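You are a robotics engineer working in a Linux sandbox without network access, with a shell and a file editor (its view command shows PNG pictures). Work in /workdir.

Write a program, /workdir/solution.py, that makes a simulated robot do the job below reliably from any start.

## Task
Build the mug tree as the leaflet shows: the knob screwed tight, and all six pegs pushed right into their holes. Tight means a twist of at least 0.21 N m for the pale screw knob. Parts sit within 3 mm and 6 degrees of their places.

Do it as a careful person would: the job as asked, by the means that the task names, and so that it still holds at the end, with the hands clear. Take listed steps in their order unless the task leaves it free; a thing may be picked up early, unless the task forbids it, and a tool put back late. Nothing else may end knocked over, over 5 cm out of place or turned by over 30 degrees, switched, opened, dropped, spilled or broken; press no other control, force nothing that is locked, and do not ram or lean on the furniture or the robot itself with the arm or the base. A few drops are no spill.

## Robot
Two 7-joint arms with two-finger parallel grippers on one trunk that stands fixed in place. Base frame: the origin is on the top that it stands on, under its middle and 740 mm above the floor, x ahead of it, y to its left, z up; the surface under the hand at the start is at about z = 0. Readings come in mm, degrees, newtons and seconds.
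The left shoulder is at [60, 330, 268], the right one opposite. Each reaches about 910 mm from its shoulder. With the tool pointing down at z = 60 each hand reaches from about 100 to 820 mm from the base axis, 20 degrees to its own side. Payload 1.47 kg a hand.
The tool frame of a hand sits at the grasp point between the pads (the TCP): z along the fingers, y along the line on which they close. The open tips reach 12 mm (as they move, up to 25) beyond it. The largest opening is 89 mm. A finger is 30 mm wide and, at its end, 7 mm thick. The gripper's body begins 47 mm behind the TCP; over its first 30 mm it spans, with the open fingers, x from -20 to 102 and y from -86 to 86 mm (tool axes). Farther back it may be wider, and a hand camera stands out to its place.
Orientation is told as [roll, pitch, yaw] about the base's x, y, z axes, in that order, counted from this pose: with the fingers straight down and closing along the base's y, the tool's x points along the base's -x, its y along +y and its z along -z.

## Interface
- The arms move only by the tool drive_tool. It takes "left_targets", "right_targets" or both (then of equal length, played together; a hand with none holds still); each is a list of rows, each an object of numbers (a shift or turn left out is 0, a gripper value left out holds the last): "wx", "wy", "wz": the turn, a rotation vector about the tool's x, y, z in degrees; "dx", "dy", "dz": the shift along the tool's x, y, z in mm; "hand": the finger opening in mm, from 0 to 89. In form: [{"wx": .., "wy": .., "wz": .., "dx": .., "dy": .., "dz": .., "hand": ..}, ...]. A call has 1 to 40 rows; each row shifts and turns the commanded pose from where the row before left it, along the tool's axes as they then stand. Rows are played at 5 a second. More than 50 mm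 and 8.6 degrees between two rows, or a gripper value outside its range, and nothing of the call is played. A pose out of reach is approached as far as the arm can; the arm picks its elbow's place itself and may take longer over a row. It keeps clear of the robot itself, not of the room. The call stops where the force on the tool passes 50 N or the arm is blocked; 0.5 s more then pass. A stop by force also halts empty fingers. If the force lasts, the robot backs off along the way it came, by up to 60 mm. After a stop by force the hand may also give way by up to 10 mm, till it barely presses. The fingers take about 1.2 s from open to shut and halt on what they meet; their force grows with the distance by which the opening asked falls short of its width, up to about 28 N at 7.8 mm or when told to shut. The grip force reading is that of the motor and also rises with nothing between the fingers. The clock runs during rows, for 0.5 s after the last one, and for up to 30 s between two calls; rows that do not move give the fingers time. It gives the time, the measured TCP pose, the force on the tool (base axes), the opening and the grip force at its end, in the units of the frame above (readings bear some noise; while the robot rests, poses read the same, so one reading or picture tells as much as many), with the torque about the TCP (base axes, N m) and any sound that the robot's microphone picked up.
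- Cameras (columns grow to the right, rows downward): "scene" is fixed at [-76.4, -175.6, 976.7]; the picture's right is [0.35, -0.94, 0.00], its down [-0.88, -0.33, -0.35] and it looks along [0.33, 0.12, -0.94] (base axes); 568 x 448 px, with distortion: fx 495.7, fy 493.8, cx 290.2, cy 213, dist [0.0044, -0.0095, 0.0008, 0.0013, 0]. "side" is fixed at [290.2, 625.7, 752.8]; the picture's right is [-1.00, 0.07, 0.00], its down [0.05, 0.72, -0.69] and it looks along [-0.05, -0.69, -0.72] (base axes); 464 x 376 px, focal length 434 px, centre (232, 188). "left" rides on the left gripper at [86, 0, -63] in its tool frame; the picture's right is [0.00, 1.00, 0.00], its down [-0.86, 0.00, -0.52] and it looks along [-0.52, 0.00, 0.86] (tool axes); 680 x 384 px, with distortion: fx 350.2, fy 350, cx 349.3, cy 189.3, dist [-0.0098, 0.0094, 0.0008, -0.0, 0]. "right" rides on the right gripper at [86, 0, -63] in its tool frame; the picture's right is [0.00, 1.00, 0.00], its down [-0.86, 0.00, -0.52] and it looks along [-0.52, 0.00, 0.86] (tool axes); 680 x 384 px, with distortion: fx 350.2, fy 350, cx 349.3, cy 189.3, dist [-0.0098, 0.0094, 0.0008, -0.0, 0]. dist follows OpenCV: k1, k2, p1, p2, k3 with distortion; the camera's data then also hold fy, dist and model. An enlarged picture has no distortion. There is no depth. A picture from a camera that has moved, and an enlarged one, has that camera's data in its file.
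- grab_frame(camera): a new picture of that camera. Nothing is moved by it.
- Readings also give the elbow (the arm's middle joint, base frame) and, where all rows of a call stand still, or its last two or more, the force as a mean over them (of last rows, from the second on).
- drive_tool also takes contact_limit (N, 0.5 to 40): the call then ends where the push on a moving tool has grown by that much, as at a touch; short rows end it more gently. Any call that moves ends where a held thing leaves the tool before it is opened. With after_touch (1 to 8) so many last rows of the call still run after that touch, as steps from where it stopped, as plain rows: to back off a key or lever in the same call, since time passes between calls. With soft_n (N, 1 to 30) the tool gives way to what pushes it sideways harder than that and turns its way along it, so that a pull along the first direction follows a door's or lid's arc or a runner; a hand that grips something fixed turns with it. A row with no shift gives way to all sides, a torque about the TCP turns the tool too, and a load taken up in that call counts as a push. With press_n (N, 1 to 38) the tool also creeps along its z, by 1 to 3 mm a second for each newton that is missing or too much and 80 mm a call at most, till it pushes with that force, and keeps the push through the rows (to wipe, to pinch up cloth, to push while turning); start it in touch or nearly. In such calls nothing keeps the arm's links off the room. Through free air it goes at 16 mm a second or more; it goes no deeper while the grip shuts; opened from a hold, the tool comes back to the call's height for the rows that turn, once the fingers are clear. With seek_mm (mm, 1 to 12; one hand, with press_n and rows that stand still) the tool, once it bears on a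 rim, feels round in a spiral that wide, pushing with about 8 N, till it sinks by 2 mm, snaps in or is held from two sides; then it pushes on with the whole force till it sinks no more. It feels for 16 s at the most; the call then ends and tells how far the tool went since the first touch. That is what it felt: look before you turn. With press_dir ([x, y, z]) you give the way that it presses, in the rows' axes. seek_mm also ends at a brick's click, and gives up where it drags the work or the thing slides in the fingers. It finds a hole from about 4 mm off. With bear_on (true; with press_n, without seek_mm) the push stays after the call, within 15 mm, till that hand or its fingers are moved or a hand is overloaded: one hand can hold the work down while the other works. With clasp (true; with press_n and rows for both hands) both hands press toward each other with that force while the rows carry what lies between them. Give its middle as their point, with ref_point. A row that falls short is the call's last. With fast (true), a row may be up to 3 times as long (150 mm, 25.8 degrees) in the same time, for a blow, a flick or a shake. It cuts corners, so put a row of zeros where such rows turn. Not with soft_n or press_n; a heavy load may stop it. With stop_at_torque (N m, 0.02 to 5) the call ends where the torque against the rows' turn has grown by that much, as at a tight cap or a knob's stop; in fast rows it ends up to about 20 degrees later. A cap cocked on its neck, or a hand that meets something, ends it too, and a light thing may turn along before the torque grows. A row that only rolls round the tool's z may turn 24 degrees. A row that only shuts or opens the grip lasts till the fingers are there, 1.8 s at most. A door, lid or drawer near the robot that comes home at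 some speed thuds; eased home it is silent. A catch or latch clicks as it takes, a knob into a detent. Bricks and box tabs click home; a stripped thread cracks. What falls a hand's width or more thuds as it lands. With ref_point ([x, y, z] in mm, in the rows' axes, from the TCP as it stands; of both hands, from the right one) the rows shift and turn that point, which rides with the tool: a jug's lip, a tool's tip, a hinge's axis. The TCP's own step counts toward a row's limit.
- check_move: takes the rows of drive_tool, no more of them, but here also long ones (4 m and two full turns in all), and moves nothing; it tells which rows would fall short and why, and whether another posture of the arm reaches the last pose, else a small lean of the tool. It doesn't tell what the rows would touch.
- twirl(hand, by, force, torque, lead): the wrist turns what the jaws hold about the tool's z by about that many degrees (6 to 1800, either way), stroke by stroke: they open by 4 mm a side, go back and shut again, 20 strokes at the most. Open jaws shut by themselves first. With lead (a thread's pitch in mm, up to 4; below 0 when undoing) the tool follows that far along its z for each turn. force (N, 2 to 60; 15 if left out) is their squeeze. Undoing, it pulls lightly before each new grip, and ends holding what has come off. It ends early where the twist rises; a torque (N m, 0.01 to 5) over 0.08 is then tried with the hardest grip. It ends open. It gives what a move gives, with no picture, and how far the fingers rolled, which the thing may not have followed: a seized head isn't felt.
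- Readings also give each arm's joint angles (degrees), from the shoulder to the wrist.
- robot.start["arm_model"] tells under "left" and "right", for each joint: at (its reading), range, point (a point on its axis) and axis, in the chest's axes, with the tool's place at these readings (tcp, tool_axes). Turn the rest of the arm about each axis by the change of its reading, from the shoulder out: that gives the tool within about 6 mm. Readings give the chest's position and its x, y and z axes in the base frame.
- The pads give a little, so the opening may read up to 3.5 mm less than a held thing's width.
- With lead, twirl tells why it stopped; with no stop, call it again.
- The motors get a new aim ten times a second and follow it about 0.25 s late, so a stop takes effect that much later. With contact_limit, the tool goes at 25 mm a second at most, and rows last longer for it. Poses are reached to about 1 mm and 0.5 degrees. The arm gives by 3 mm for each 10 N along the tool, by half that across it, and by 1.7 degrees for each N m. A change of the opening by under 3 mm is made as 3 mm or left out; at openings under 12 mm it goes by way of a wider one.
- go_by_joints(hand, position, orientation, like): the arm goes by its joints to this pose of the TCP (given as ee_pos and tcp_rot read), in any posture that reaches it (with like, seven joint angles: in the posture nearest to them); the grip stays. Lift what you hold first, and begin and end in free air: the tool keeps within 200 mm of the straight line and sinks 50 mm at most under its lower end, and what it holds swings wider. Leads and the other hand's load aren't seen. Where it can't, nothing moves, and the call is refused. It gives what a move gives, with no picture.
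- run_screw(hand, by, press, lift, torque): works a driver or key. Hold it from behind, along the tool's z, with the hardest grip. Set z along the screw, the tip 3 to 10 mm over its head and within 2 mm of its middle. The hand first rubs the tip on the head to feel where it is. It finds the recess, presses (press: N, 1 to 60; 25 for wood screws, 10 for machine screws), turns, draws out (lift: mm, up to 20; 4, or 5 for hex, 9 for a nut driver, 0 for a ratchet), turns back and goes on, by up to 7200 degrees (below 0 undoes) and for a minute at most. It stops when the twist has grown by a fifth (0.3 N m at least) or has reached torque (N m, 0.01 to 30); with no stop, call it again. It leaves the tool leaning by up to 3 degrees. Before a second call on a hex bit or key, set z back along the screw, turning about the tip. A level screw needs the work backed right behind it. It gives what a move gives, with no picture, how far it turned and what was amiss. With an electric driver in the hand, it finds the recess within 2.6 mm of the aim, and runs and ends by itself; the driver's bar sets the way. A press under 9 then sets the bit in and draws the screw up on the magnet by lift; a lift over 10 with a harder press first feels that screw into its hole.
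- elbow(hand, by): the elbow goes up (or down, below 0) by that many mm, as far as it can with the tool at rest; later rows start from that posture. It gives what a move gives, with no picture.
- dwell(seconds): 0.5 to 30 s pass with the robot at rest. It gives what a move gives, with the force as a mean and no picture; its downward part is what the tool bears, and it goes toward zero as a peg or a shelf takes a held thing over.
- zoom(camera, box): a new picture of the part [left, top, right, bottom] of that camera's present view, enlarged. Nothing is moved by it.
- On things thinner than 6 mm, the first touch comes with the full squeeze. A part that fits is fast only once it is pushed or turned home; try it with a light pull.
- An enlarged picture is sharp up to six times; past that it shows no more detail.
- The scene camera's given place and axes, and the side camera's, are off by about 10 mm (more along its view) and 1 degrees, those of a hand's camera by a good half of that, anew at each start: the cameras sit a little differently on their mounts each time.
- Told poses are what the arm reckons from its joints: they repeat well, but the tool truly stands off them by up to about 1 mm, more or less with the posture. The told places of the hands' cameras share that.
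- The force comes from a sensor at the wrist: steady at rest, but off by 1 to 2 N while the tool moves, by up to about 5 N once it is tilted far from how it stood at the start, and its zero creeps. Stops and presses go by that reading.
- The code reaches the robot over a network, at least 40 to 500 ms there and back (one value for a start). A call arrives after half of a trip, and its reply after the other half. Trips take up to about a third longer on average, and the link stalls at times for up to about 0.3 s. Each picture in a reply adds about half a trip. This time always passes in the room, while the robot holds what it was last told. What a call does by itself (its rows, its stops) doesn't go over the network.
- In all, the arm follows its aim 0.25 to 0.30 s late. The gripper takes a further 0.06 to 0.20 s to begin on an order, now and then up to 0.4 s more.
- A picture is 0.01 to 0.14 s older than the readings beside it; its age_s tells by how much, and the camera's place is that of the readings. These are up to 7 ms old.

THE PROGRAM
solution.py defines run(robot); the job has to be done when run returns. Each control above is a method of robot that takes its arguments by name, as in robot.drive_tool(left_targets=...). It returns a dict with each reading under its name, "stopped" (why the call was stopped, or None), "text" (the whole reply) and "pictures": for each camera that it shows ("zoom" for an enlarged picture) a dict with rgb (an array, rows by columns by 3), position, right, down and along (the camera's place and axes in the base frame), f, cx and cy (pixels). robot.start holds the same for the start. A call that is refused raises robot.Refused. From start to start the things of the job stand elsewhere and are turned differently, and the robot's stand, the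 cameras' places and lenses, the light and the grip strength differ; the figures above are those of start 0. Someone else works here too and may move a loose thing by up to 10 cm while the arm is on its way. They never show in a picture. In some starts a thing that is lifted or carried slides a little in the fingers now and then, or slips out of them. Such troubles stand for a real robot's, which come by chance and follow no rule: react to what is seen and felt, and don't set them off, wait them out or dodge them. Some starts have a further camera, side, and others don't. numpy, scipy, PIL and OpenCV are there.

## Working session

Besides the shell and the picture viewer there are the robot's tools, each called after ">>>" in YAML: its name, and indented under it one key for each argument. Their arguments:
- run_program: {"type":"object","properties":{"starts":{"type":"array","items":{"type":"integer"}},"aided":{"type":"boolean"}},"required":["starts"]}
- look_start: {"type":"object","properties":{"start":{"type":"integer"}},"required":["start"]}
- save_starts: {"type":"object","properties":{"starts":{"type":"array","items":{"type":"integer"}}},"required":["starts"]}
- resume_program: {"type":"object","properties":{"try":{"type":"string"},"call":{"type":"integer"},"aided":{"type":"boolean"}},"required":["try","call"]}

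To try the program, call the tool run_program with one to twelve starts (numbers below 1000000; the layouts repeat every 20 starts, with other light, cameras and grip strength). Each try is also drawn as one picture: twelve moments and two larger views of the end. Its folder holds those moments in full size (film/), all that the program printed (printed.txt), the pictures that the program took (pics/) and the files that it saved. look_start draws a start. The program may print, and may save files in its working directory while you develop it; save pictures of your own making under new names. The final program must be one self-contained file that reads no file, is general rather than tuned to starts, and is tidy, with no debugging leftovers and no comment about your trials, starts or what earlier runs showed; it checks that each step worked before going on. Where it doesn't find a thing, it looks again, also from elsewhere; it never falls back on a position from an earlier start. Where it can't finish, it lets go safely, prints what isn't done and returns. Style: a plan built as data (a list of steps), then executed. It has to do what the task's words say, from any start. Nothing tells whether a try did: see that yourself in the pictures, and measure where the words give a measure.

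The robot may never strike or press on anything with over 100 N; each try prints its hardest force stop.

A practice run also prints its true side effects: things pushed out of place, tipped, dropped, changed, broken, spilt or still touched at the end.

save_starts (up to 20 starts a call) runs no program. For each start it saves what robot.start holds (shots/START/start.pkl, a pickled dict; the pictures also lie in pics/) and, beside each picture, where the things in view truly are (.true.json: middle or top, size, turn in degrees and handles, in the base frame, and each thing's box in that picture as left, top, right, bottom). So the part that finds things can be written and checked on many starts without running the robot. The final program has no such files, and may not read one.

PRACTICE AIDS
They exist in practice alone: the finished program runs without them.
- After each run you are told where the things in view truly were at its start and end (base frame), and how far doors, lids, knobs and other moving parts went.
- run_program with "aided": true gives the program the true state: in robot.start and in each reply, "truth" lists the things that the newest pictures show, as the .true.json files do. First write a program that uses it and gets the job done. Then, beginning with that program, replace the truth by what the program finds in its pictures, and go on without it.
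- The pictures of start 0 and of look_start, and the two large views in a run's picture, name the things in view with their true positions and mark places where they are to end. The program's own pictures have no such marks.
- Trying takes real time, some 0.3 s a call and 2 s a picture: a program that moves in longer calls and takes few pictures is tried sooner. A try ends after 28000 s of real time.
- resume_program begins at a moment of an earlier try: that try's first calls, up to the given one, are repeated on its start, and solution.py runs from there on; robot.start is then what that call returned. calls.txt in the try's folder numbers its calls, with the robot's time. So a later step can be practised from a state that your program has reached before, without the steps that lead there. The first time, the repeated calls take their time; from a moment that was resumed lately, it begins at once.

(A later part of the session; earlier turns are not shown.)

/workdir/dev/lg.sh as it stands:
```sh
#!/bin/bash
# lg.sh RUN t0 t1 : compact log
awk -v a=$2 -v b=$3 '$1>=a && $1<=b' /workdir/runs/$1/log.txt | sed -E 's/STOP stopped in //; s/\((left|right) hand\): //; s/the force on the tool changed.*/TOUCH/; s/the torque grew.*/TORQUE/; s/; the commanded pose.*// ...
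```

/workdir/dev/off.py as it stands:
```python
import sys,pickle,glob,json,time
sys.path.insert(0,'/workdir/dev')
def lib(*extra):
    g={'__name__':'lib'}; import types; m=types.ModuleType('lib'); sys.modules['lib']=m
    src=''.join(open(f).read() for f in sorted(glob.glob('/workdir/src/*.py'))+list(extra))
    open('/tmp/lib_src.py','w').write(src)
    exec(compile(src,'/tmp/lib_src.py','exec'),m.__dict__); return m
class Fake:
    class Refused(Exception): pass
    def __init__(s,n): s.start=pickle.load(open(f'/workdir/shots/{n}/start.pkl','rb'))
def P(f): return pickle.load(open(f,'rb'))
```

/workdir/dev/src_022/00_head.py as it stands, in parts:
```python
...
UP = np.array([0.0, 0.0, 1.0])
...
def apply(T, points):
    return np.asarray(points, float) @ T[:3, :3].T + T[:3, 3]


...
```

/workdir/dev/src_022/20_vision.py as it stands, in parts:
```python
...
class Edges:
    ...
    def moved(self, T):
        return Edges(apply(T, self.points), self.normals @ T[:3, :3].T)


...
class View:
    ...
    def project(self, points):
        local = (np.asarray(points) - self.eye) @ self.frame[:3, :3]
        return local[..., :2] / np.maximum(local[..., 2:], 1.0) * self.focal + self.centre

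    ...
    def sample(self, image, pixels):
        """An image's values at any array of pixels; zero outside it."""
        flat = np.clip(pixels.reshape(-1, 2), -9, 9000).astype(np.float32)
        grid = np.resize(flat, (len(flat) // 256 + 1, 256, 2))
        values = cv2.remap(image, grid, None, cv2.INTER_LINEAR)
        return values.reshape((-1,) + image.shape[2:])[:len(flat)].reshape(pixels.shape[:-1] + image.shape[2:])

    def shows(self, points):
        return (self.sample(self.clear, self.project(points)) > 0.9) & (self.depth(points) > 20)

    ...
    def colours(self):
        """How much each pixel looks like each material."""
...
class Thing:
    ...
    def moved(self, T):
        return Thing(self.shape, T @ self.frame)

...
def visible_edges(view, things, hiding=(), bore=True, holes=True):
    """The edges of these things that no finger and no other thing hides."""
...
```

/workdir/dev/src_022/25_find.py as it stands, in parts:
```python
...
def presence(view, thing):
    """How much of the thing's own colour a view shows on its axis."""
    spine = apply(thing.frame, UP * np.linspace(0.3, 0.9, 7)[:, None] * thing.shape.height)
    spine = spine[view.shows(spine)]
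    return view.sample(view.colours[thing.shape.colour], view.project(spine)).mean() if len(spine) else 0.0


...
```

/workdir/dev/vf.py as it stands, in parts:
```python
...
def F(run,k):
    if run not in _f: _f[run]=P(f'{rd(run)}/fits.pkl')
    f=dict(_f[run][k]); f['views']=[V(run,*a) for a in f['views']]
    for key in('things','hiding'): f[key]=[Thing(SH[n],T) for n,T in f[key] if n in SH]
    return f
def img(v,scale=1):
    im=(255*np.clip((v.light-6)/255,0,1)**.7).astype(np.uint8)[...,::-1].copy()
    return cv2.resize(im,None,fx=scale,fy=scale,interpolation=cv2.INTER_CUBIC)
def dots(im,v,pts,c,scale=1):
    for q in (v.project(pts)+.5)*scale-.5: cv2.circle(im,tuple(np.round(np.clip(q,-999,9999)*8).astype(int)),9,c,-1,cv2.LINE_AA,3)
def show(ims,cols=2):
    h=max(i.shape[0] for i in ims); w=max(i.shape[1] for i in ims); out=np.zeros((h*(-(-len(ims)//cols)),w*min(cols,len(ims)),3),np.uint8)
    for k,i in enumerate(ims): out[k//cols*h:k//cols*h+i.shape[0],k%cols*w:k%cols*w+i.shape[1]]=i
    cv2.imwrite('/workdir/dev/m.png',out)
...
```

>>> run_program:
  starts: [86,87,89,94,96,97,98,99]
  aided: true

```text
start 86: the program ran to its end; ended at 946 s after 517 calls; force stops 0; side effects: none; picture: runs/022_start86/film.png
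truly, at the start (base frame, mm): mug tree foot middle [363.0, -111.0, 141.0], turned -78.0 degrees; pale peg hub middle [212.0, -194.0, 25.0], turned -58.0 degrees; dark mug peg middle [216.0, -297.0, 56.0], turned 77.0 degrees; dark mug peg middle [205.0, -344.0, 56.0], turned 77.0 degrees; dark mug peg middle [195.0, -391.0, 56.0], turned 77.0 degrees; pale peg hub middle [141.0, -89.0, 25.0], turned -16.0 degrees; dark mug peg middle [263.0, -308.0, 56.0], turned 77.0 degrees; dark mug peg middle [252.0, -354.0, 56.0], turned 77.0 degrees; dark mug peg middle [241.0, -401.0, 56.0], turned 77.0 degrees; long red spacer middle [403.0, 220.0, 26.0], turned -107.0 degrees; short red collar middle [507.0, -205.0, 10.0], turned 127.0 degrees; pale screw knob middle [380.0, -308.0, 16.0], turned 97.0 degrees; mug tree leaflet middle [629.0, 169.0, 133.0], turned -78.0 degrees
truly, at the end (base frame, mm): mug tree foot middle [359.0, -112.0, 141.0], turned 78.0 degrees; pale peg hub middle [359.0, -112.0, 225.0], turned 160.0 degrees; dark mug peg middle [397.0, -80.0, 245.0], turned 173.0 degrees; dark mug peg middle [312.0, -95.0, 245.0], turned -88.0 degrees; dark mug peg middle [368.0, -161.0, 245.0], turned 82.0 degrees; pale peg hub middle [359.0, -112.0, 123.0], turned 99.0 degrees; dark mug peg middle [352.0, -63.0, 143.0], turned -14.0 degrees; dark mug peg middle [321.0, -143.0, 143.0], turned -8.0 degrees; dark mug peg middle [405.0, -130.0, 143.0], turned 112.0 degrees; long red spacer middle [359.0, -112.0, 174.0], turned -11.0 degrees; short red collar middle [359.0, -112.0, 260.0], turned -58.0 degrees; pale screw knob middle [359.0, -112.0, 294.0], turned -162.0 degrees; peg block middle [229.0, -348.0, 14.0], turned -103.0 degrees
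knob onto its thread: the knob is not where it was
upper peg 3: the peg and its hole are far out of line
The mug tree is built.
[30, 80, 123, 184, 225, 444, 532, 594, 654, 724, 782, 848, 933, 946] real 7351 cpu 132

start 87: the program ran to its end; ended at 940 s after 511 calls; force stops 0; side effects: none; picture: runs/022_start87/film.png
truly, at the start (base frame, mm): mug tree foot middle [335.0, 281.0, 141.0], turned -89.0 degrees; pale peg hub middle [237.0, 510.0, 25.0], turned 17.0 degrees; dark mug peg middle [272.0, 111.0, 56.0], turned 59.0 degrees; dark mug peg middle [247.0, 70.0, 56.0], turned 59.0 degrees; dark mug peg middle [221.0, 29.0, 56.0], turned 59.0 degrees; pale peg hub middle [176.0, 325.0, 25.0], turned -7.0 degrees; dark mug peg middle [313.0, 86.0, 56.0], turned 59.0 degrees; dark mug peg middle [287.0, 45.0, 56.0], turned 59.0 degrees; dark mug peg middle [262.0, 4.0, 56.0], turned 59.0 degrees; long red spacer middle [451.0, 220.0, 26.0], turned -126.0 degrees; short red collar middle [331.0, 473.0, 10.0], turned 45.0 degrees; pale screw knob middle [423.0, 158.0, 24.0], turned 103.0 degrees; round mallet middle [595.0, -240.0, 120.0], turned 90.0 degrees; mug tree leaflet middle [599.0, 540.0, 133.0], turned -85.0 degrees
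truly, at the end (base frame, mm): mug tree foot middle [342.0, 282.0, 141.0], turned -127.0 degrees; pale peg hub middle [342.0, 282.0, 123.0], turned 24.0 degrees; dark mug peg middle [348.0, 331.0, 245.0], turned -165.0 degrees; dark mug peg middle [296.0, 263.0, 245.0], turned -74.0 degrees; dark mug peg middle [336.0, 233.0, 143.0], turned -13.0 degrees; pale peg hub middle [342.0, 282.0, 225.0], turned -37.0 degrees; dark mug peg middle [387.0, 302.0, 143.0], turned 6.0 degrees; dark mug peg middle [302.0, 312.0, 143.0], turned 126.0 degrees; dark mug peg middle [262.0, 5.0, 56.0], turned 59.0 degrees; long red spacer middle [342.0, 282.0, 174.0], turned -125.0 degrees; short red collar middle [342.0, 282.0, 260.0], turned -33.0 degrees; pale screw knob middle [342.0, 282.0, 294.0], turned 32.0 degrees
lower peg 1: the right arm fell short
lower peg 1: the right arm fell short
lower peg 1: the peg rests otherwise than it seemed
lower peg 1: the right arm fell short
upper peg 3: the peg is out of reach
upper peg 3: the right arm finds no way
upper peg 3: the peg is out of reach
upper peg 3: the right arm finds no way
upper peg 3: the peg is out of reach
upper peg 3: the right arm finds no way
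upper peg 3: the peg is out of reach
upper peg 3: the right arm finds no way
upper peg 3: the peg is out of reach
upper peg 3: the right arm finds no way
upper peg 3: the peg is out of reach
upper peg 3: the right arm finds no way
Not done: upper peg 3
[33, 83, 131, 200, 243, 307, 398, 538, 603, 665, 709, 768, 940, 940] real 7140 cpu 138

start 89: the program ran to its end; ended at 296 s after 160 calls; force stops 0; side effects: none; picture: runs/022_start89/film.png
truly, at the start (base frame, mm): mug tree foot middle [205.0, -25.0, 141.0], turned 92.0 degrees; pale peg hub middle [114.0, 122.0, 25.0], turned 71.0 degrees; dark mug peg middle [200.0, -207.0, 56.0], turned 99.0 degrees; dark mug peg middle [208.0, -254.0, 56.0], turned 99.0 degrees; dark mug peg middle [215.0, -301.0, 56.0], turned 99.0 degrees; pale peg hub middle [246.0, 149.0, 25.0], turned 61.0 degrees; dark mug peg middle [247.0, -199.0, 56.0], turned 99.0 degrees; dark mug peg middle [255.0, -246.0, 56.0], turned 99.0 degrees; dark mug peg middle [263.0, -294.0, 56.0], turned 99.0 degrees; long red spacer middle [292.0, 281.0, 26.0], turned -11.0 degrees; short red collar middle [387.0, 125.0, 10.0], turned -13.0 degrees; pale screw knob middle [429.0, -113.0, 16.0], turned -90.0 degrees; peg block middle [231.0, -250.0, 14.0], turned -81.0 degrees; mug tree leaflet middle [618.0, 318.0, 133.0], turned -72.0 degrees
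truly, at the end (base frame, mm): mug tree foot middle [205.0, -24.0, 141.0], turned 92.0 degrees; pale peg hub middle [204.0, -24.0, 225.0], turned 119.0 degrees; dark mug peg middle [200.0, -207.0, 56.0], turned 99.0 degrees; dark mug peg middle [208.0, -254.0, 56.0], turned 99.0 degrees; dark mug peg middle [215.0, -301.0, 56.0], turned 99.0 degrees; pale peg hub middle [205.0, -23.0, 123.0], turned 59.0 degrees; dark mug peg middle [247.0, -199.0, 56.0], turned 99.0 degrees; dark mug peg middle [255.0, -246.0, 56.0], turned 99.0 degrees; dark mug peg middle [263.0, -294.0, 56.0], turned 99.0 degrees; long red spacer middle [205.0, -24.0, 174.0], turned 29.0 degrees; short red collar middle [205.0, -24.0, 260.0], turned 28.0 degrees; pale screw knob middle [429.0, -113.0, 16.0], turned -90.0 degrees; peg block middle [231.0, -250.0, 14.0], turned -81.0 degrees
short collar onto the rod: the collar is not on its seat
short collar onto the rod: the collar is out of reach
short collar onto the rod: the collar is out of reach
short collar onto the rod: the collar is out of reach
short collar onto the rod: the collar is out of reach
short collar onto the rod: the collar is out of reach
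short collar onto the rod: the collar is out of reach
short collar onto the rod: the collar is out of reach
short collar onto the rod: the collar is out of reach
short collar onto the rod: the collar is out of reach
short collar onto the rod: the collar is out of reach
short collar onto the rod: the collar is out of reach
Not done: short collar onto the rod; knob onto its thread; knob tight; lower peg 1; lower peg 2; lower peg 3; upper peg 1; upper peg 2; upper peg 3
[36, 92, 144, 196, 296, 296] real 1187 cpu 100

start 94: the program ran to its end; ended at 1108 s after 745 calls; force stops 0; side effects: none; picture: runs/022_start94/film.png
truly, at the start (base frame, mm): mug tree foot middle [162.0, 155.0, 141.0], turned -22.0 degrees; pale peg hub middle [490.0, 260.0, 25.0], turned -59.0 degrees; dark mug peg middle [189.0, -42.0, 56.0], turned 49.0 degrees; dark mug peg middle [157.0, -78.0, 56.0], turned 49.0 degrees; dark mug peg middle [126.0, -114.0, 56.0], turned 49.0 degrees; pale peg hub middle [276.0, 430.0, 25.0], turned -98.0 degrees; dark mug peg middle [225.0, -73.0, 56.0], turned 49.0 degrees; dark mug peg middle [194.0, -109.0, 56.0], turned 49.0 degrees; dark mug peg middle [162.0, -146.0, 56.0], turned 49.0 degrees; long red spacer middle [382.0, 29.0, 26.0], turned -58.0 degrees; short red collar middle [342.0, -32.0, 10.0], turned -23.0 degrees; pale screw knob middle [340.0, -133.0, 16.0], turned -4.0 degrees; mug tree leaflet middle [686.0, 100.0, 133.0], turned -138.0 degrees; peg block middle [176.0, -94.0, 14.0], turned -131.0 degrees
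truly, at the end (base frame, mm): mug tree foot middle [144.0, 142.0, 141.0], turned 26.0 degrees; pale peg hub middle [144.0, 142.0, 123.0], turned 108.0 degrees; dark mug peg middle [193.0, 131.0, 143.0], turned 55.0 degrees; dark mug peg middle [111.0, 105.0, 143.0], turned 1.0 degrees; dark mug peg middle [279.0, 12.0, 8.0], turned 58.0 degrees; pale peg hub middle [144.0, 142.0, 225.0], turned -72.0 degrees; dark mug peg middle [129.0, 189.0, 143.0], turned -155.0 degrees; dark mug peg middle [96.0, 152.0, 245.0], turned -95.0 degrees; dark mug peg middle [329.0, 1.0, 48.0], turned 79.0 degrees; long red spacer middle [144.0, 142.0, 174.0], turned -70.0 degrees; short red collar middle [144.0, 142.0, 260.0], turned 64.0 degrees; pale screw knob middle [144.0, 142.0, 294.0], turned -136.0 degrees; round mallet middle [109.0, -520.0, 120.0], turned 45.0 degrees
upper peg 3: a hub is not where it should be
upper peg 3: the peg and its hole are far out of line
upper peg 3: the peg and its hole are far out of line
upper peg 3: the hole is not to be seen
upper peg 3: the peg does not go into its hole
upper peg 3: the hole is not to be seen
upper peg 3: the hole is not to be seen
upper peg 3: the hole is not to be seen
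upper peg 3: the hole is not to be seen
upper peg 3: the hole is not to be seen
upper peg 3: the hole is not to be seen
upper peg 3: the hole is not to be seen
Not done: upper peg 3
[27, 70, 108, 162, 196, 314, 404, 454, 505, 557, 593, 645, 1083, 1108] real 9389 cpu 150

start 96: the program ran to its end; ended at 709 s after 426 calls; force stops 0; side effects: none; picture: runs/022_start96/film.png
truly, at the start (base frame, mm): mug tree foot middle [363.0, 91.0, 141.0], turned 72.0 degrees; pale peg hub middle [184.0, 52.0, 25.0], turned -79.0 degrees; dark mug peg middle [203.0, -148.0, 56.0], turned 123.0 degrees; dark mug peg middle [229.0, -189.0, 56.0], turned 123.0 degrees; dark mug peg middle [255.0, -229.0, 56.0], turned 123.0 degrees; pale peg hub middle [392.0, 324.0, 25.0], turned -119.0 degrees; dark mug peg middle [244.0, -122.0, 56.0], turned 123.0 degrees; dark mug peg middle [270.0, -163.0, 56.0], turned 123.0 degrees; dark mug peg middle [296.0, -203.0, 56.0], turned 123.0 degrees; long red spacer middle [212.0, 172.0, 26.0], turned 20.0 degrees; short red collar middle [299.0, 302.0, 10.0], turned -35.0 degrees; pale screw knob middle [443.0, -64.0, 24.0], turned 70.0 degrees; mug tree leaflet middle [648.0, 377.0, 133.0], turned -86.0 degrees; peg block middle [250.0, -176.0, 14.0], turned -57.0 degrees
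truly, at the end (base frame, mm): mug tree foot middle [366.0, 91.0, 141.0], turned -118.0 degrees; pale peg hub middle [366.0, 91.0, 225.0], turned 70.0 degrees; dark mug peg middle [382.0, 138.0, 245.0], turned 168.0 degrees; dark mug peg middle [317.0, 82.0, 245.0], turned -73.0 degrees; dark mug peg middle [398.0, 53.0, 246.0], turned 135.0 degrees; pale peg hub middle [366.0, 91.0, 123.0], turned 11.0 degrees; dark mug peg middle [414.0, 101.0, 144.0], turned -159.0 degrees; dark mug peg middle [333.0, 128.0, 143.0], turned 19.0 degrees; dark mug peg middle [350.0, 44.0, 143.0], turned 89.0 degrees; long red spacer middle [366.0, 91.0, 174.0], turned 169.0 degrees; short red collar middle [366.0, 91.0, 260.0], turned -38.0 degrees; pale screw knob middle [366.0, 91.0, 294.0], turned -89.0 degrees
The mug tree is built.
[31, 80, 125, 181, 224, 268, 357, 418, 477, 536, 586, 643, 699, 709] real 5745 cpu 77

start 97: the program ran to its end; ended at 768 s after 484 calls; force stops 0; side effects: none; picture: runs/022_start97/film.png
truly, at the start (base frame, mm): mug tree foot middle [284.0, -99.0, 141.0], turned -4.0 degrees; pale peg hub middle [348.0, 92.0, 25.0], turned 30.0 degrees; dark mug peg middle [364.0, -282.0, 56.0], turned 95.0 degrees; dark mug peg middle [369.0, -329.0, 56.0], turned 95.0 degrees; dark mug peg middle [373.0, -377.0, 56.0], turned 95.0 degrees; pale peg hub middle [195.0, 73.0, 25.0], turned 178.0 degrees; dark mug peg middle [412.0, -277.0, 56.0], turned 95.0 degrees; dark mug peg middle [417.0, -325.0, 56.0], turned 95.0 degrees; dark mug peg middle [421.0, -373.0, 56.0], turned 95.0 degrees; long red spacer middle [208.0, 263.0, 26.0], turned -107.0 degrees; short red collar middle [267.0, 28.0, 10.0], turned 163.0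 degrees; pale screw knob middle [445.0, -148.0, 16.0], turned 23.0 degrees; peg block middle [393.0, -327.0, 14.0], turned -85.0 degrees; mug tree leaflet middle [624.0, 138.0, 133.0], turned -72.0 degrees; round mallet middle [645.0, -590.0, 120.0], turned 90.0 degrees
truly, at the end (base frame, mm): mug tree foot middle [287.0, -105.0, 141.0], turned 101.0 degrees; pale peg hub middle [287.0, -105.0, 123.0], turned -137.0 degrees; dark mug peg middle [297.0, -153.0, 245.0], turned 18.0 degrees; dark mug peg middle [239.0, -90.0, 245.0], turned -100.0 degrees; dark mug peg middle [250.0, -138.0, 143.0], turned -40.0 degrees; pale peg hub middle [286.0, -105.0, 225.0], turned -77.0 degrees; dark mug peg middle [323.0, -71.0, 245.0], turned -155.0 degrees; dark mug peg middle [334.0, -120.0, 143.0], turned -130.0 degrees; dark mug peg middle [276.0, -56.0, 143.0], turned 170.0 degrees; long red spacer middle [287.0, -105.0, 174.0], turned 77.0 degrees; short red collar middle [287.0, -105.0, 260.0], turned -115.0 degrees; pale screw knob middle [287.0, -105.0, 294.0], turned 78.0 degrees; peg block middle [393.0, -327.0, 14.0], turned -85.0 degrees
long spacer onto the rod: the spacer is not where it was
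The mug tree is built.
[26, 70, 148, 187, 224, 349, 435, 496, 552, 605, 652, 704, 758, 768] real 6248 cpu 109

start 98: the program ran to its end; ended at 856 s after 588 calls; force stops 0; side effects: none; picture: runs/022_start98/film.png
truly, at the start (base frame, mm): mug tree foot middle [281.0, 105.0, 141.0], turned -88.0 degrees; pale peg hub middle [258.0, 386.0, 25.0], turned -87.0 degrees; dark mug peg middle [276.0, -64.0, 56.0], turned 87.0 degrees; dark mug peg middle [273.0, -112.0, 56.0], turned 87.0 degrees; dark mug peg middle [271.0, -160.0, 56.0], turned 87.0 degrees; pale peg hub middle [122.0, 4.0, 25.0], turned 66.0 degrees; dark mug peg middle [323.0, -66.0, 56.0], turned 87.0 degrees; dark mug peg middle [321.0, -114.0, 56.0], turned 87.0 degrees; dark mug peg middle [319.0, -162.0, 56.0], turned 87.0 degrees; long red spacer middle [116.0, 159.0, 26.0], turned 138.0 degrees; short red collar middle [361.0, 225.0, 10.0], turned -178.0 degrees; pale screw knob middle [467.0, 32.0, 24.0], turned 74.0 degrees; peg block middle [297.0, -113.0, 14.0], turned -93.0 degrees; mug tree leaflet middle [555.0, 305.0, 133.0], turned -84.0 degrees
truly, at the end (base frame, mm): mug tree foot middle [281.0, 104.0, 141.0], turned -88.0 degrees; pale peg hub middle [281.0, 104.0, 123.0], turned -23.0 degrees; dark mug peg middle [276.0, -64.0, 56.0], turned 87.0 degrees; dark mug peg middle [273.0, -112.0, 56.0], turned 87.0 degrees; dark mug peg middle [271.0, -160.0, 56.0], turned 87.0 degrees; pale peg hub middle [122.0, 4.0, 25.0], turned 66.0 degrees; dark mug peg middle [323.0, -66.0, 56.0], turned 87.0 degrees; dark mug peg middle [321.0, -114.0, 56.0], turned 87.0 degrees; dark mug peg middle [319.0, -162.0, 56.0], turned 87.0 degrees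; long red spacer middle [281.0, 104.0, 174.0], turned 137.0 degrees; short red collar middle [361.0, 225.0, 10.0], turned -178.0 degrees; pale screw knob middle [467.0, 32.0, 24.0], turned 74.0 degrees; mug tree leaflet middle [555.0, 305.0, 133.0], turned -84.0 degrees; round mallet middle [595.0, -440.0, 120.0], turned 90.0 degrees
upper hub onto the rod, its holes between the lower ones: the hub is not where it was
upper hub onto the rod, its holes between the lower ones: the hub is not where it was
upper hub onto the rod, its holes between the lower ones: no hub is to be seen
upper hub onto the rod, its holes between the lower ones: the hub is not where it was
upper hub onto the rod, its holes between the lower ones: the hub is not where it was
upper hub onto the rod, its holes between the lower ones: no hub is to be seen
upper hub onto the rod, its holes between the lower ones: the hub is not where it was
upper hub onto the rod, its holes between the lower ones: the hub is not where it was
upper hub onto the rod, its holes between the lower ones: no hub is to be seen
upper hub onto the rod, its holes between the lower ones: the hub is not where it was
upper hub onto the rod, its holes between the lower ones: the hub is not where it was
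upper hub onto the rod, its holes between the lower ones: no hub is to be seen
Not done: upper hub onto the rod, its holes between the lower ones; short collar onto the rod; knob onto its thread; knob tight; lower peg 1; lower peg 2; lower peg 3; upper peg 1; upper peg 2; upper peg 3
[28, 74, 113, 836, 856] real 2588 cpu 245

start 99: the program ran to its end; ended at 858 s after 464 calls; force stops 0; side effects: none; picture: runs/022_start99/film.png
truly, at the start (base frame, mm): mug tree foot middle [232.0, -38.0, 141.0], turned 102.0 degrees; pale peg hub middle [317.0, 231.0, 25.0], turned 9.0 degrees; dark mug peg middle [256.0, -200.0, 56.0], turned 106.0 degrees; dark mug peg middle [269.0, -247.0, 56.0], turned 106.0 degrees; dark mug peg middle [282.0, -293.0, 56.0], turned 106.0 degrees; pale peg hub middle [428.0, -4.0, 25.0], turned -92.0 degrees; dark mug peg middle [302.0, -187.0, 56.0], turned 106.0 degrees; dark mug peg middle [315.0, -234.0, 56.0], turned 106.0 degrees; dark mug peg middle [328.0, -280.0, 56.0], turned 106.0 degrees; long red spacer middle [176.0, 179.0, 26.0], turned 165.0 degrees; short red collar middle [428.0, 264.0, 10.0], turned -48.0 degrees; pale screw knob middle [402.0, -222.0, 24.0], turned 122.0 degrees; peg block middle [292.0, -240.0, 14.0], turned -74.0 degrees; mug tree leaflet middle [645.0, 201.0, 133.0], turned -82.0 degrees
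truly, at the end (base frame, mm): mug tree foot middle [235.0, -46.0, 141.0], turned -116.0 degrees; pale peg hub middle [235.0, -46.0, 123.0], turned -121.0 degrees; dark mug peg middle [210.0, -88.0, 144.0], turned -32.0 degrees; dark mug peg middle [186.0, -44.0, 245.0], turned -85.0 degrees; dark mug peg middle [259.0, -90.0, 245.0], turned 99.0 degrees; pale peg hub middle [235.0, -46.0, 225.0], turned 58.0 degrees; dark mug peg middle [211.0, -3.0, 144.0], turned -118.0 degrees; dark mug peg middle [285.0, -47.0, 144.0], turned 121.0 degrees; dark mug peg middle [262.0, -4.0, 245.0], turned -104.0 degrees; long red spacer middle [235.0, -46.0, 174.0], turned -53.0 degrees; short red collar middle [235.0, -46.0, 260.0], turned 34.0 degrees; pale screw knob middle [235.0, -46.0, 294.0], turned 29.0 degrees; peg block middle [291.0, -240.0, 14.0], turned -75.0 degrees
upper peg 1: the peg does not go into its hole
The mug tree is built.
[36, 89, 136, 183, 229, 282, 370, 438, 508, 570, 715, 777, 845, 858] real 6952 cpu 93
```

```bash
cd /workdir; T=1 W=260 dev/lg.sh 022_start89 222 245 | grep -v "REFUSED" | head -40
```

```text
 223.1 l fetch>take n3 p[385. 126.3 116.2] F[0. 0. 0.] tw-0.00 o35.1 
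 228.0 l sight_rod>go>travel n15 p[198.9 -64.8 333.4] F[0.2 -0.1 -0.2] tw0.01 o35.1 
 228.0 PIC 26 left sight_rod>measure_load>look [('foot',205,-24,141,92,0),('hub',205,-24,225,118,0),('hub',206,-24,123,59,0),('spacer',206,-24,174,29,0),('collar',203,-65,317,27,0)]
 228.0 held v26 collar [2.7 0. 16.1] -> [2.6 -0.1 16.2] turn0.0 ag1.00
 228.0 fit#40 measure_held
 230.0 l thread>sight_rod n1 p[199.7 -64.8 332.1] F[0. 0. -0.2] tw0.01 o35.1 
 231.8 l thread>sight_rod n4 p[206.1 15. 331.2] F[0. 0. -0.3] tw0.01 o35.1 
 231.8 PIC 27 left sight_rod>measure_load>look [('foot',205,-24,141,92,0),('hub',205,-24,225,118,0),('hub',206,-24,123,59,0),('spacer',206,-24,174,29,0),('collar',209,14,315,27,0)]
 231.8 held v27 collar [2.6 -0.1 16.2] -> [2.9 -0. 15.9] turn0.0 ag1.00
 231.8 fit#41 measure_held
 231.8 fit#42 thread>sight_rod>measure_tree v[26, 27] ['rod', 'hub'] d[-1.6 1.5 -0.6] r[0. 0. 0.] -> [203.3 -23.5 -0.6] yaw0.0 ag0.89 n337
 234.4 l thread>steer n3 p[200.3 -23.8 329.1] F[0. 0.1 -0.3] tw0.00 o35.1 
 235.8 l thread>steer n1 c8 p[200.5 -23.6 318.2] F[0. 0. -0.1] tw0.00 o35.1 
 237.1 l thread>steer n1 c8 p[200.6 -23.3 310.9] F[0. 0.1 0.] tw0.01 o35.1 
 239.2 l thread>sink n5 c8 p[201.7 -23.3 305.1] F[0.7 0.2 1.9] tw0.01 o35.1 row 5 TOUCH
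 240.5 l stack>thread n1 p[200.5 -22.8 312.5] F[-0.1 0.2 -0.5] tw-0.01 o35.1 
 240.5 PIC 28 left thread>measure_load>look [('foot',205,-24,141,92,0),('hub',205,-24,225,118,0),('hub',205,-24,123,59,0),('spacer',205,-24,174,29,0),('collar',204,-23,297,27,0)]
 240.5 held v28 collar [2.9 -0. 15.9] -> [3. -0.1 15.7] turn0.0 ag1.00
 240.5 fit#43 measure_held
 242.8 l thread>steer n1 c8 p[199. -23.1 311.] F[0. 0.1 -0.5] tw0.00 o35.1 
 244.6 l thread>sink n5 c8 p[199.2 -23.9 307.] F[0. 0.4 0.1] tw0.01 o35.1 row 4 TOUCH
```

```bash
cd /workdir; T=1 W=300 dev/lg.sh 022_start98 112 190 | head -50
```

```text
 113.4 l stack n6 p[376.7 159.5 210.8] F[0. -0.4 0.] tw0.01 o59.5 
 113.4 PIC 16 left stack>look [('foot',281,104,141,-88,0),('hub',281,104,123,-23,0),('spacer',281,104,174,137,0),('mallet',595,-440,120,90,0)]
 113.4 fit#16 stack v[16] ['spacer'] d[0.4 0.3 0.6] r[0. 0. 0.] -> [280.6 104.2 148.6] yaw0.1 ag0.99 n158
 113.4 ===== upper hub onto the rod, its holes between the lower ones
 116.7 l grasp_options>park>travel n10 p[319.1 429.9 410.3] F[0. 0.1 -0.3] tw-0.00 o59.5 
 121.5 r take>go>travel n16 p[180.9 3.8 111.1] F[-0.4 0.3 0.3] tw0.01 o81.6 
 121.5 PIC 17 right fetch>take>look [('foot',281,104,141,-88,0),('hub',281,104,123,-23,0),('spacer',281,104,174,137,0)]
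 121.5 fit#17 inspect>confirm>settle v[17] ['hub'] d[0. -1.2 0.] r[0. 0. 0.] -> [121.1 3. 0.] yaw-54.0 ag0.94 n130
 124.3 r take>steer n3 p[162.3 2.8 86.1] F[0. -0.6 0.4] tw0.02 o81.6 
 127.1 r take>steer n3 c5 p[131.6 3. 43.2] F[-0.4 -0.4 0.5] tw0.01 o81.6 
 128.1 r take>steer n2 c5 p[126.7 2.5 35.4] F[-0.2 0. 0.3] tw0.00 o81.6 
 128.1 PIC 18 right fetch>take>look [('foot',281,104,141,-88,0),('hub',281,104,123,-23,0),('spacer',281,104,174,137,0)]
 128.1 fit#18 take>confirm>settle v[18] ['hub'] d[-0.9 -0.2 0.] r[0. 0. 0.] -> [120.2 2.8 0.] yaw-57.0 ag0.92 n117
 128.1 !!!!! Lost the hub is not where it was
 129.2 r take>release>set_fingers n1 p[126.9 2.6 35.6] F[-0.2 0. 0.3] tw0.00 o81.6 
 130.6 r fetch>take n4 p[180.7 2.6 114.] F[0.3 -0.3 -0.2] tw0.01 o81.6 
 135.0 r views_from_above>park>travel n16 p[318.8 -430.2 411.1] F[0.4 0.3 0.] tw0.02 o81.6 
 137.2 l survey>views_from_above>travel n7 p[399.3 230. 410.4] F[0. -0.1 -0.1] tw-0.03 o19.5 
 137.2 PIC 19 left survey>views_from_above>look [('foot',281,104,141,-88,0),('hub',281,104,123,-23,0),('spacer',281,104,174,137,0),('mallet',595,-440,120,90,0)]
 140.4 l survey>views_from_above>travel n11 p[309.1 130.2 409.6] F[0.3 -0.1 0.1] tw-0.03 o54.4 
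 140.4 PIC 20 left survey>views_from_above>look [('foot',281,104,141,-88,0),('hub',281,104,123,-23,0),('spacer',281,104,174,137,0),('mallet',595,-440,120,90,0)]
 143.0 l survey>views_from_above>travel n7 p[309.2 350.3 409.3] F[0.3 -0.1 -0.1] tw-0.03 o88.3 
 143.0 PIC 21 left survey>views_from_above>look [('foot',281,104,141,-88,0),('hub',281,104,123,-23,0),('spacer',281,104,174,137,0),('mallet',595,-440,120,90,0)]
 144.8 l views_from_above>park>travel n4 p[318.5 430.2 410.] F[0. -0.2 -0.1] tw-0.00 o88.3 
 146.9 r survey>views_from_above>travel n7 p[399.8 -229.2 410.] F[-0.4 0. -0.3] tw0.02 o19.5 
 146.9 PIC 22 right survey>views_from_above>look [('foot',281,104,141,-88,0),('hub',281,104,123,-23,0),('spacer',281,104,174,137,0),('mallet',595,-440,120,90,0)]
 150.1 r survey>views_from_above>travel n11 p[310.3 -129.3 409.8] F[0.3 0. 0.4] tw0.02 o54.7 
 150.1 PIC 23 right survey>views_from_above>look [('foot',281,104,141,-88,0),('hub',281,104,123,-23,0),('spacer',281,104,174,137,0)]
 152.6 r survey>views_from_above>travel n7 p[309.1 -350.1 410.4] F[0.4 -0.3 0.2] tw0.02 o88.8 
 152.6 PIC 24 right survey>views_from_above>look [('foot',281,104,141,-88,0),('hub',281,104,123,-23,0),('spacer',281,104,174,137,0)]
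 152.6 fit#19 place_foot>find_foot>settle v[19, 20, 21, 22, 23, 24] ['foot'] d[-0.8 3.7 0.] r[0. 0. 0.] -> [280.2 104.7 0.] yaw0.0 ag0.70 n302
 152.6 STOCK foot [280.2 104.7] [('peg', 272, -111, 56, 0), ('peg', 270, -159, 56, 0), ('peg', 275, -64, 56, 0), ('peg', 323, -66, 56, 0), ('peg', 320, -113, 56, 0), ('knob', 465, 32, 24, 0), ('collar', 360, 225, 10, 0), ('peg', 318, -161, 56, 0), ('hub', 121, 4, 25, -53), ('mallet', 590, -436, 122,
 160.1 r grasp_options>park>travel n4 p[319.8 -430.4 410.9] F[-0.1 -0.1 0.] tw0.01 o88.8 
 164.8 r take>go>travel n16 p[181.1 4.1 112.1] F[-0.1 0. 0.6] tw0.01 o81.6 
 164.8 PIC 25 right fetch>take>look [('foot',281,104,141,-88,0),('hub',281,104,123,-23,0),('spacer',281,104,174,137,0)]
 164.8 fit#20 inspect>confirm>settle v[25] ['hub'] d[0.4 -1.4 0.] r[0. 0. 0.] -> [121.2 3. 0.] yaw-52.5 ag0.93 n129
 167.8 r take>steer n3 p[161.6 2.6 85.4] F[0. -0.1 0.3] tw0.01 o81.6 
 170.5 r take>steer n3 c5 p[132.1 3.1 43.5] F[-0.3 -0.1 -0.1] tw0.01 o81.6 
 171.7 r take>steer n3 c5 p[126.6 2.4 35.2] F[-0.2 0. 0.6] tw0.02 o81.6 
 171.7 PIC 26 right fetch>take>look [('foot',281,104,141,-88,0),('hub',281,104,123,-23,0),('spacer',281,104,174,137,0)]
 171.7 fit#21 take>confirm>settle v[26] ['hub'] d[-1. -0.2 0.] r[0. 0. 0.] -> [120.2 2.8 0.] yaw-55.5 ag0.93 n115
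 171.7 !!!!! Lost the hub is not where it was
 172.7 r take>release>set_fingers n1 p[127. 2.4 35.4] F[-0.1 0.1 0.5] tw0.02 o81.6 
 174.2 r fetch>take n4 p[181.2 2.2 114.] F[0.2 -0.2 0.] tw0.01 o81.6 
 178.5 r views_from_above>park>travel n16 p[319.1 -430.1 411.1] F[-0.2 -0.2 0.3] tw0.02 o81.6 
 181.5 l survey>views_from_above>travel n11 p[399.3 229.9 409.7] F[-0.1 0.1 -0.1] tw-0.02 o20.3 
 181.5 PIC 27 left survey>views_from_above>look [('foot',281,104,141,-88,0),('hub',281,104,123,-23,0),('spacer',281,104,174,137,0),('mallet',595,-440,120,90,0)]
 184.7 l survey>views_from_above>travel n11 p[309.5 129.7 409.7] F[0.1 -0.1 -0.2] tw-0.03 o55.7 
 184.7 PIC 28 left survey>views_from_above>look [('foot',281,104,141,-88,0),('hub',281,104,123,-23,0),('spacer',281,104,174,137,0),('mallet',595,-440,120,90,0)]
 187.2 l survey>views_from_above>travel n7 p[309.7 350.1 409.6] F[0. 0. 0.] tw-0.02 o88.8 
```

```bash
cd /workdir; T=1 W=260 dev/lg.sh 022_start89 245 268 | grep -v "REFUSED" | head -24; cat > /tmp/v2.py <<'E'
import sys,re; sys.path.insert(0,'/workdir/dev')
from vf import *
ims=[]
for a in sys.argv[1:]:
    run,k=a.split(':'); f=F(run,int(k)); v=f['views'][0]; th=f['things'][0].moved(f['motion'])
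    spine = apply(th.frame, UP * np.linspace(0.3, 0.9, 7)[:, None] * th.shape.height)
    im=img(v,1); dots(im,v,visible_edges(v,[th]).points,(0,255,0)); dots(im,v,spine,(0,0,255)); ims.append(im)
    ims.append(np.dstack([(v.colours[th.shape.colour]*255*(.5+.5*v.clear)).astype(np.uint8)]*3))
    print(a,presence(v,th),v.shows(spine),'table',v.table); print(v.sample(v.tones,v.project(spine))-v.table)
show(ims,2)
E
python3 /tmp/v2.py 022_start98:17 022_start98:18 022_start89:$(grep " stack v" runs/022_start89/log.txt | tail -1 | sed -E 's/.*fit#([0-9]+).*/\1/')
```

```text
 245.8 l stack>thread n1 p[199.3 -23.5 315.5] F[0. 0.1 -0.4] tw0.00 o35.1 
 245.8 PIC 29 left thread>measure_load>look [('foot',205,-24,141,92,0),('hub',205,-24,225,118,0),('hub',205,-24,123,59,0),('spacer',205,-24,174,29,0),('collar',202,-24,299,27,0)]
 245.8 held v29 collar [3. -0.1 15.7] -> [2.8 -0.1 15.9] turn0.0 ag1.00
 245.8 fit#44 measure_held
 248.6 l thread>steer n1 c8 p[201.3 -22.6 310.1] F[-0.3 0.2 -0.2] tw0.00 o35.1 
 250.7 l thread>sink n5 c8 p[201.4 -23.3 297.1] F[1.8 -0.8 0.7] tw0.01 o35.1 
 253.0 l thread>sink n3 c8 p[201.4 -23.3 275.9] F[0.7 -0.2 0.6] tw0.01 o35.1 row 3 TOUCH
 254.8 l stack>release>set_fingers n1 p[201.4 -23.3 275.9] F[0.3 -0.1 -0.1] tw-0.00 o59.6 
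 257.1 l stack n6 p[201.9 -22.7 365.9] F[0. 0.1 0.2] tw-0.01 o59.6 
 257.1 PIC 30 left stack>look [('foot',205,-24,141,92,0),('hub',204,-24,225,119,0),('hub',205,-23,123,59,0),('spacer',205,-24,174,29,0),('collar',205,-24,260,28,0)]
 257.1 fit#45 stack v[30] ['collar'] d[1.1 0.5 0.7] r[0. 0. 0.] -> [204.5 -23. 250.7] yaw40.3 ag0.87 n95
 257.1 !!!!! Lost the collar is not on its seat
 261.4 l survey>views_from_above>travel n9 p[400.9 229.7 410.1] F[0.2 0.5 -0.2] tw0.00 o20.4 
 261.4 PIC 31 left survey>views_from_above>look [('foot',205,-24,141,92,0),('hub',204,-24,225,119,0),('hub',205,-23,123,59,0),('spacer',205,-24,174,29,0),('collar',205,-24,260,28,0)]
 265.8 l survey>views_from_above>travel n11 p[310.7 130.2 410.1] F[0.4 -0.3 -0.5] tw0.02 o54.5 
 265.8 PIC 32 left survey>views_from_above>look [('foot',205,-24,141,92,0),('hub',204,-24,225,119,0),('hub',205,-23,123,59,0),('spacer',205,-24,174,29,0),('collar',205,-24,260,28,0)]
022_start98:17 0.47211814 [ True  True  True  True  True  True  True] table [0.09 0.17 4.73]
[[ 0.22  0.35 -0.63]
 [ 0.22  0.33 -0.63]
 [ 0.15  0.25 -0.42]
 [ 0.15  0.27 -0.29]
 [ 0.14  0.29 -0.24]
 [ 0.01  0.06  0.46]
 [ 0.    0.11  0.48]]
022_start98:18 0.14572643 [ True  True  True  True  True  True  True] table [0.09 0.17 4.73]
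[[ 0.2   0.31 -0.77]
 [ 0.21  0.31 -0.79]
 [ 0.2   0.33 -0.8 ]
 [ 0.23  0.32 -0.85]
 [ 0.23  0.36 -0.9 ]
 [ 0.06  0.05 -0.74]
 [ 0.03  0.01 -0.41]]
022_start89:45 0.24703005 [ True  True  True  True  True  True  True] table [0.16 0.18 4.69]
[[ 0.09 -0.09 -0.04]
 [ 0.13 -0.1  -0.18]
 [ 0.12 -0.11 -0.55]
 [-0.06 -0.21 -0.44]
 [-0.13 -0.22  0.4 ]
 [-0.15 -0.22  0.43]
 [-0.15 -0.23  0.53]]
```

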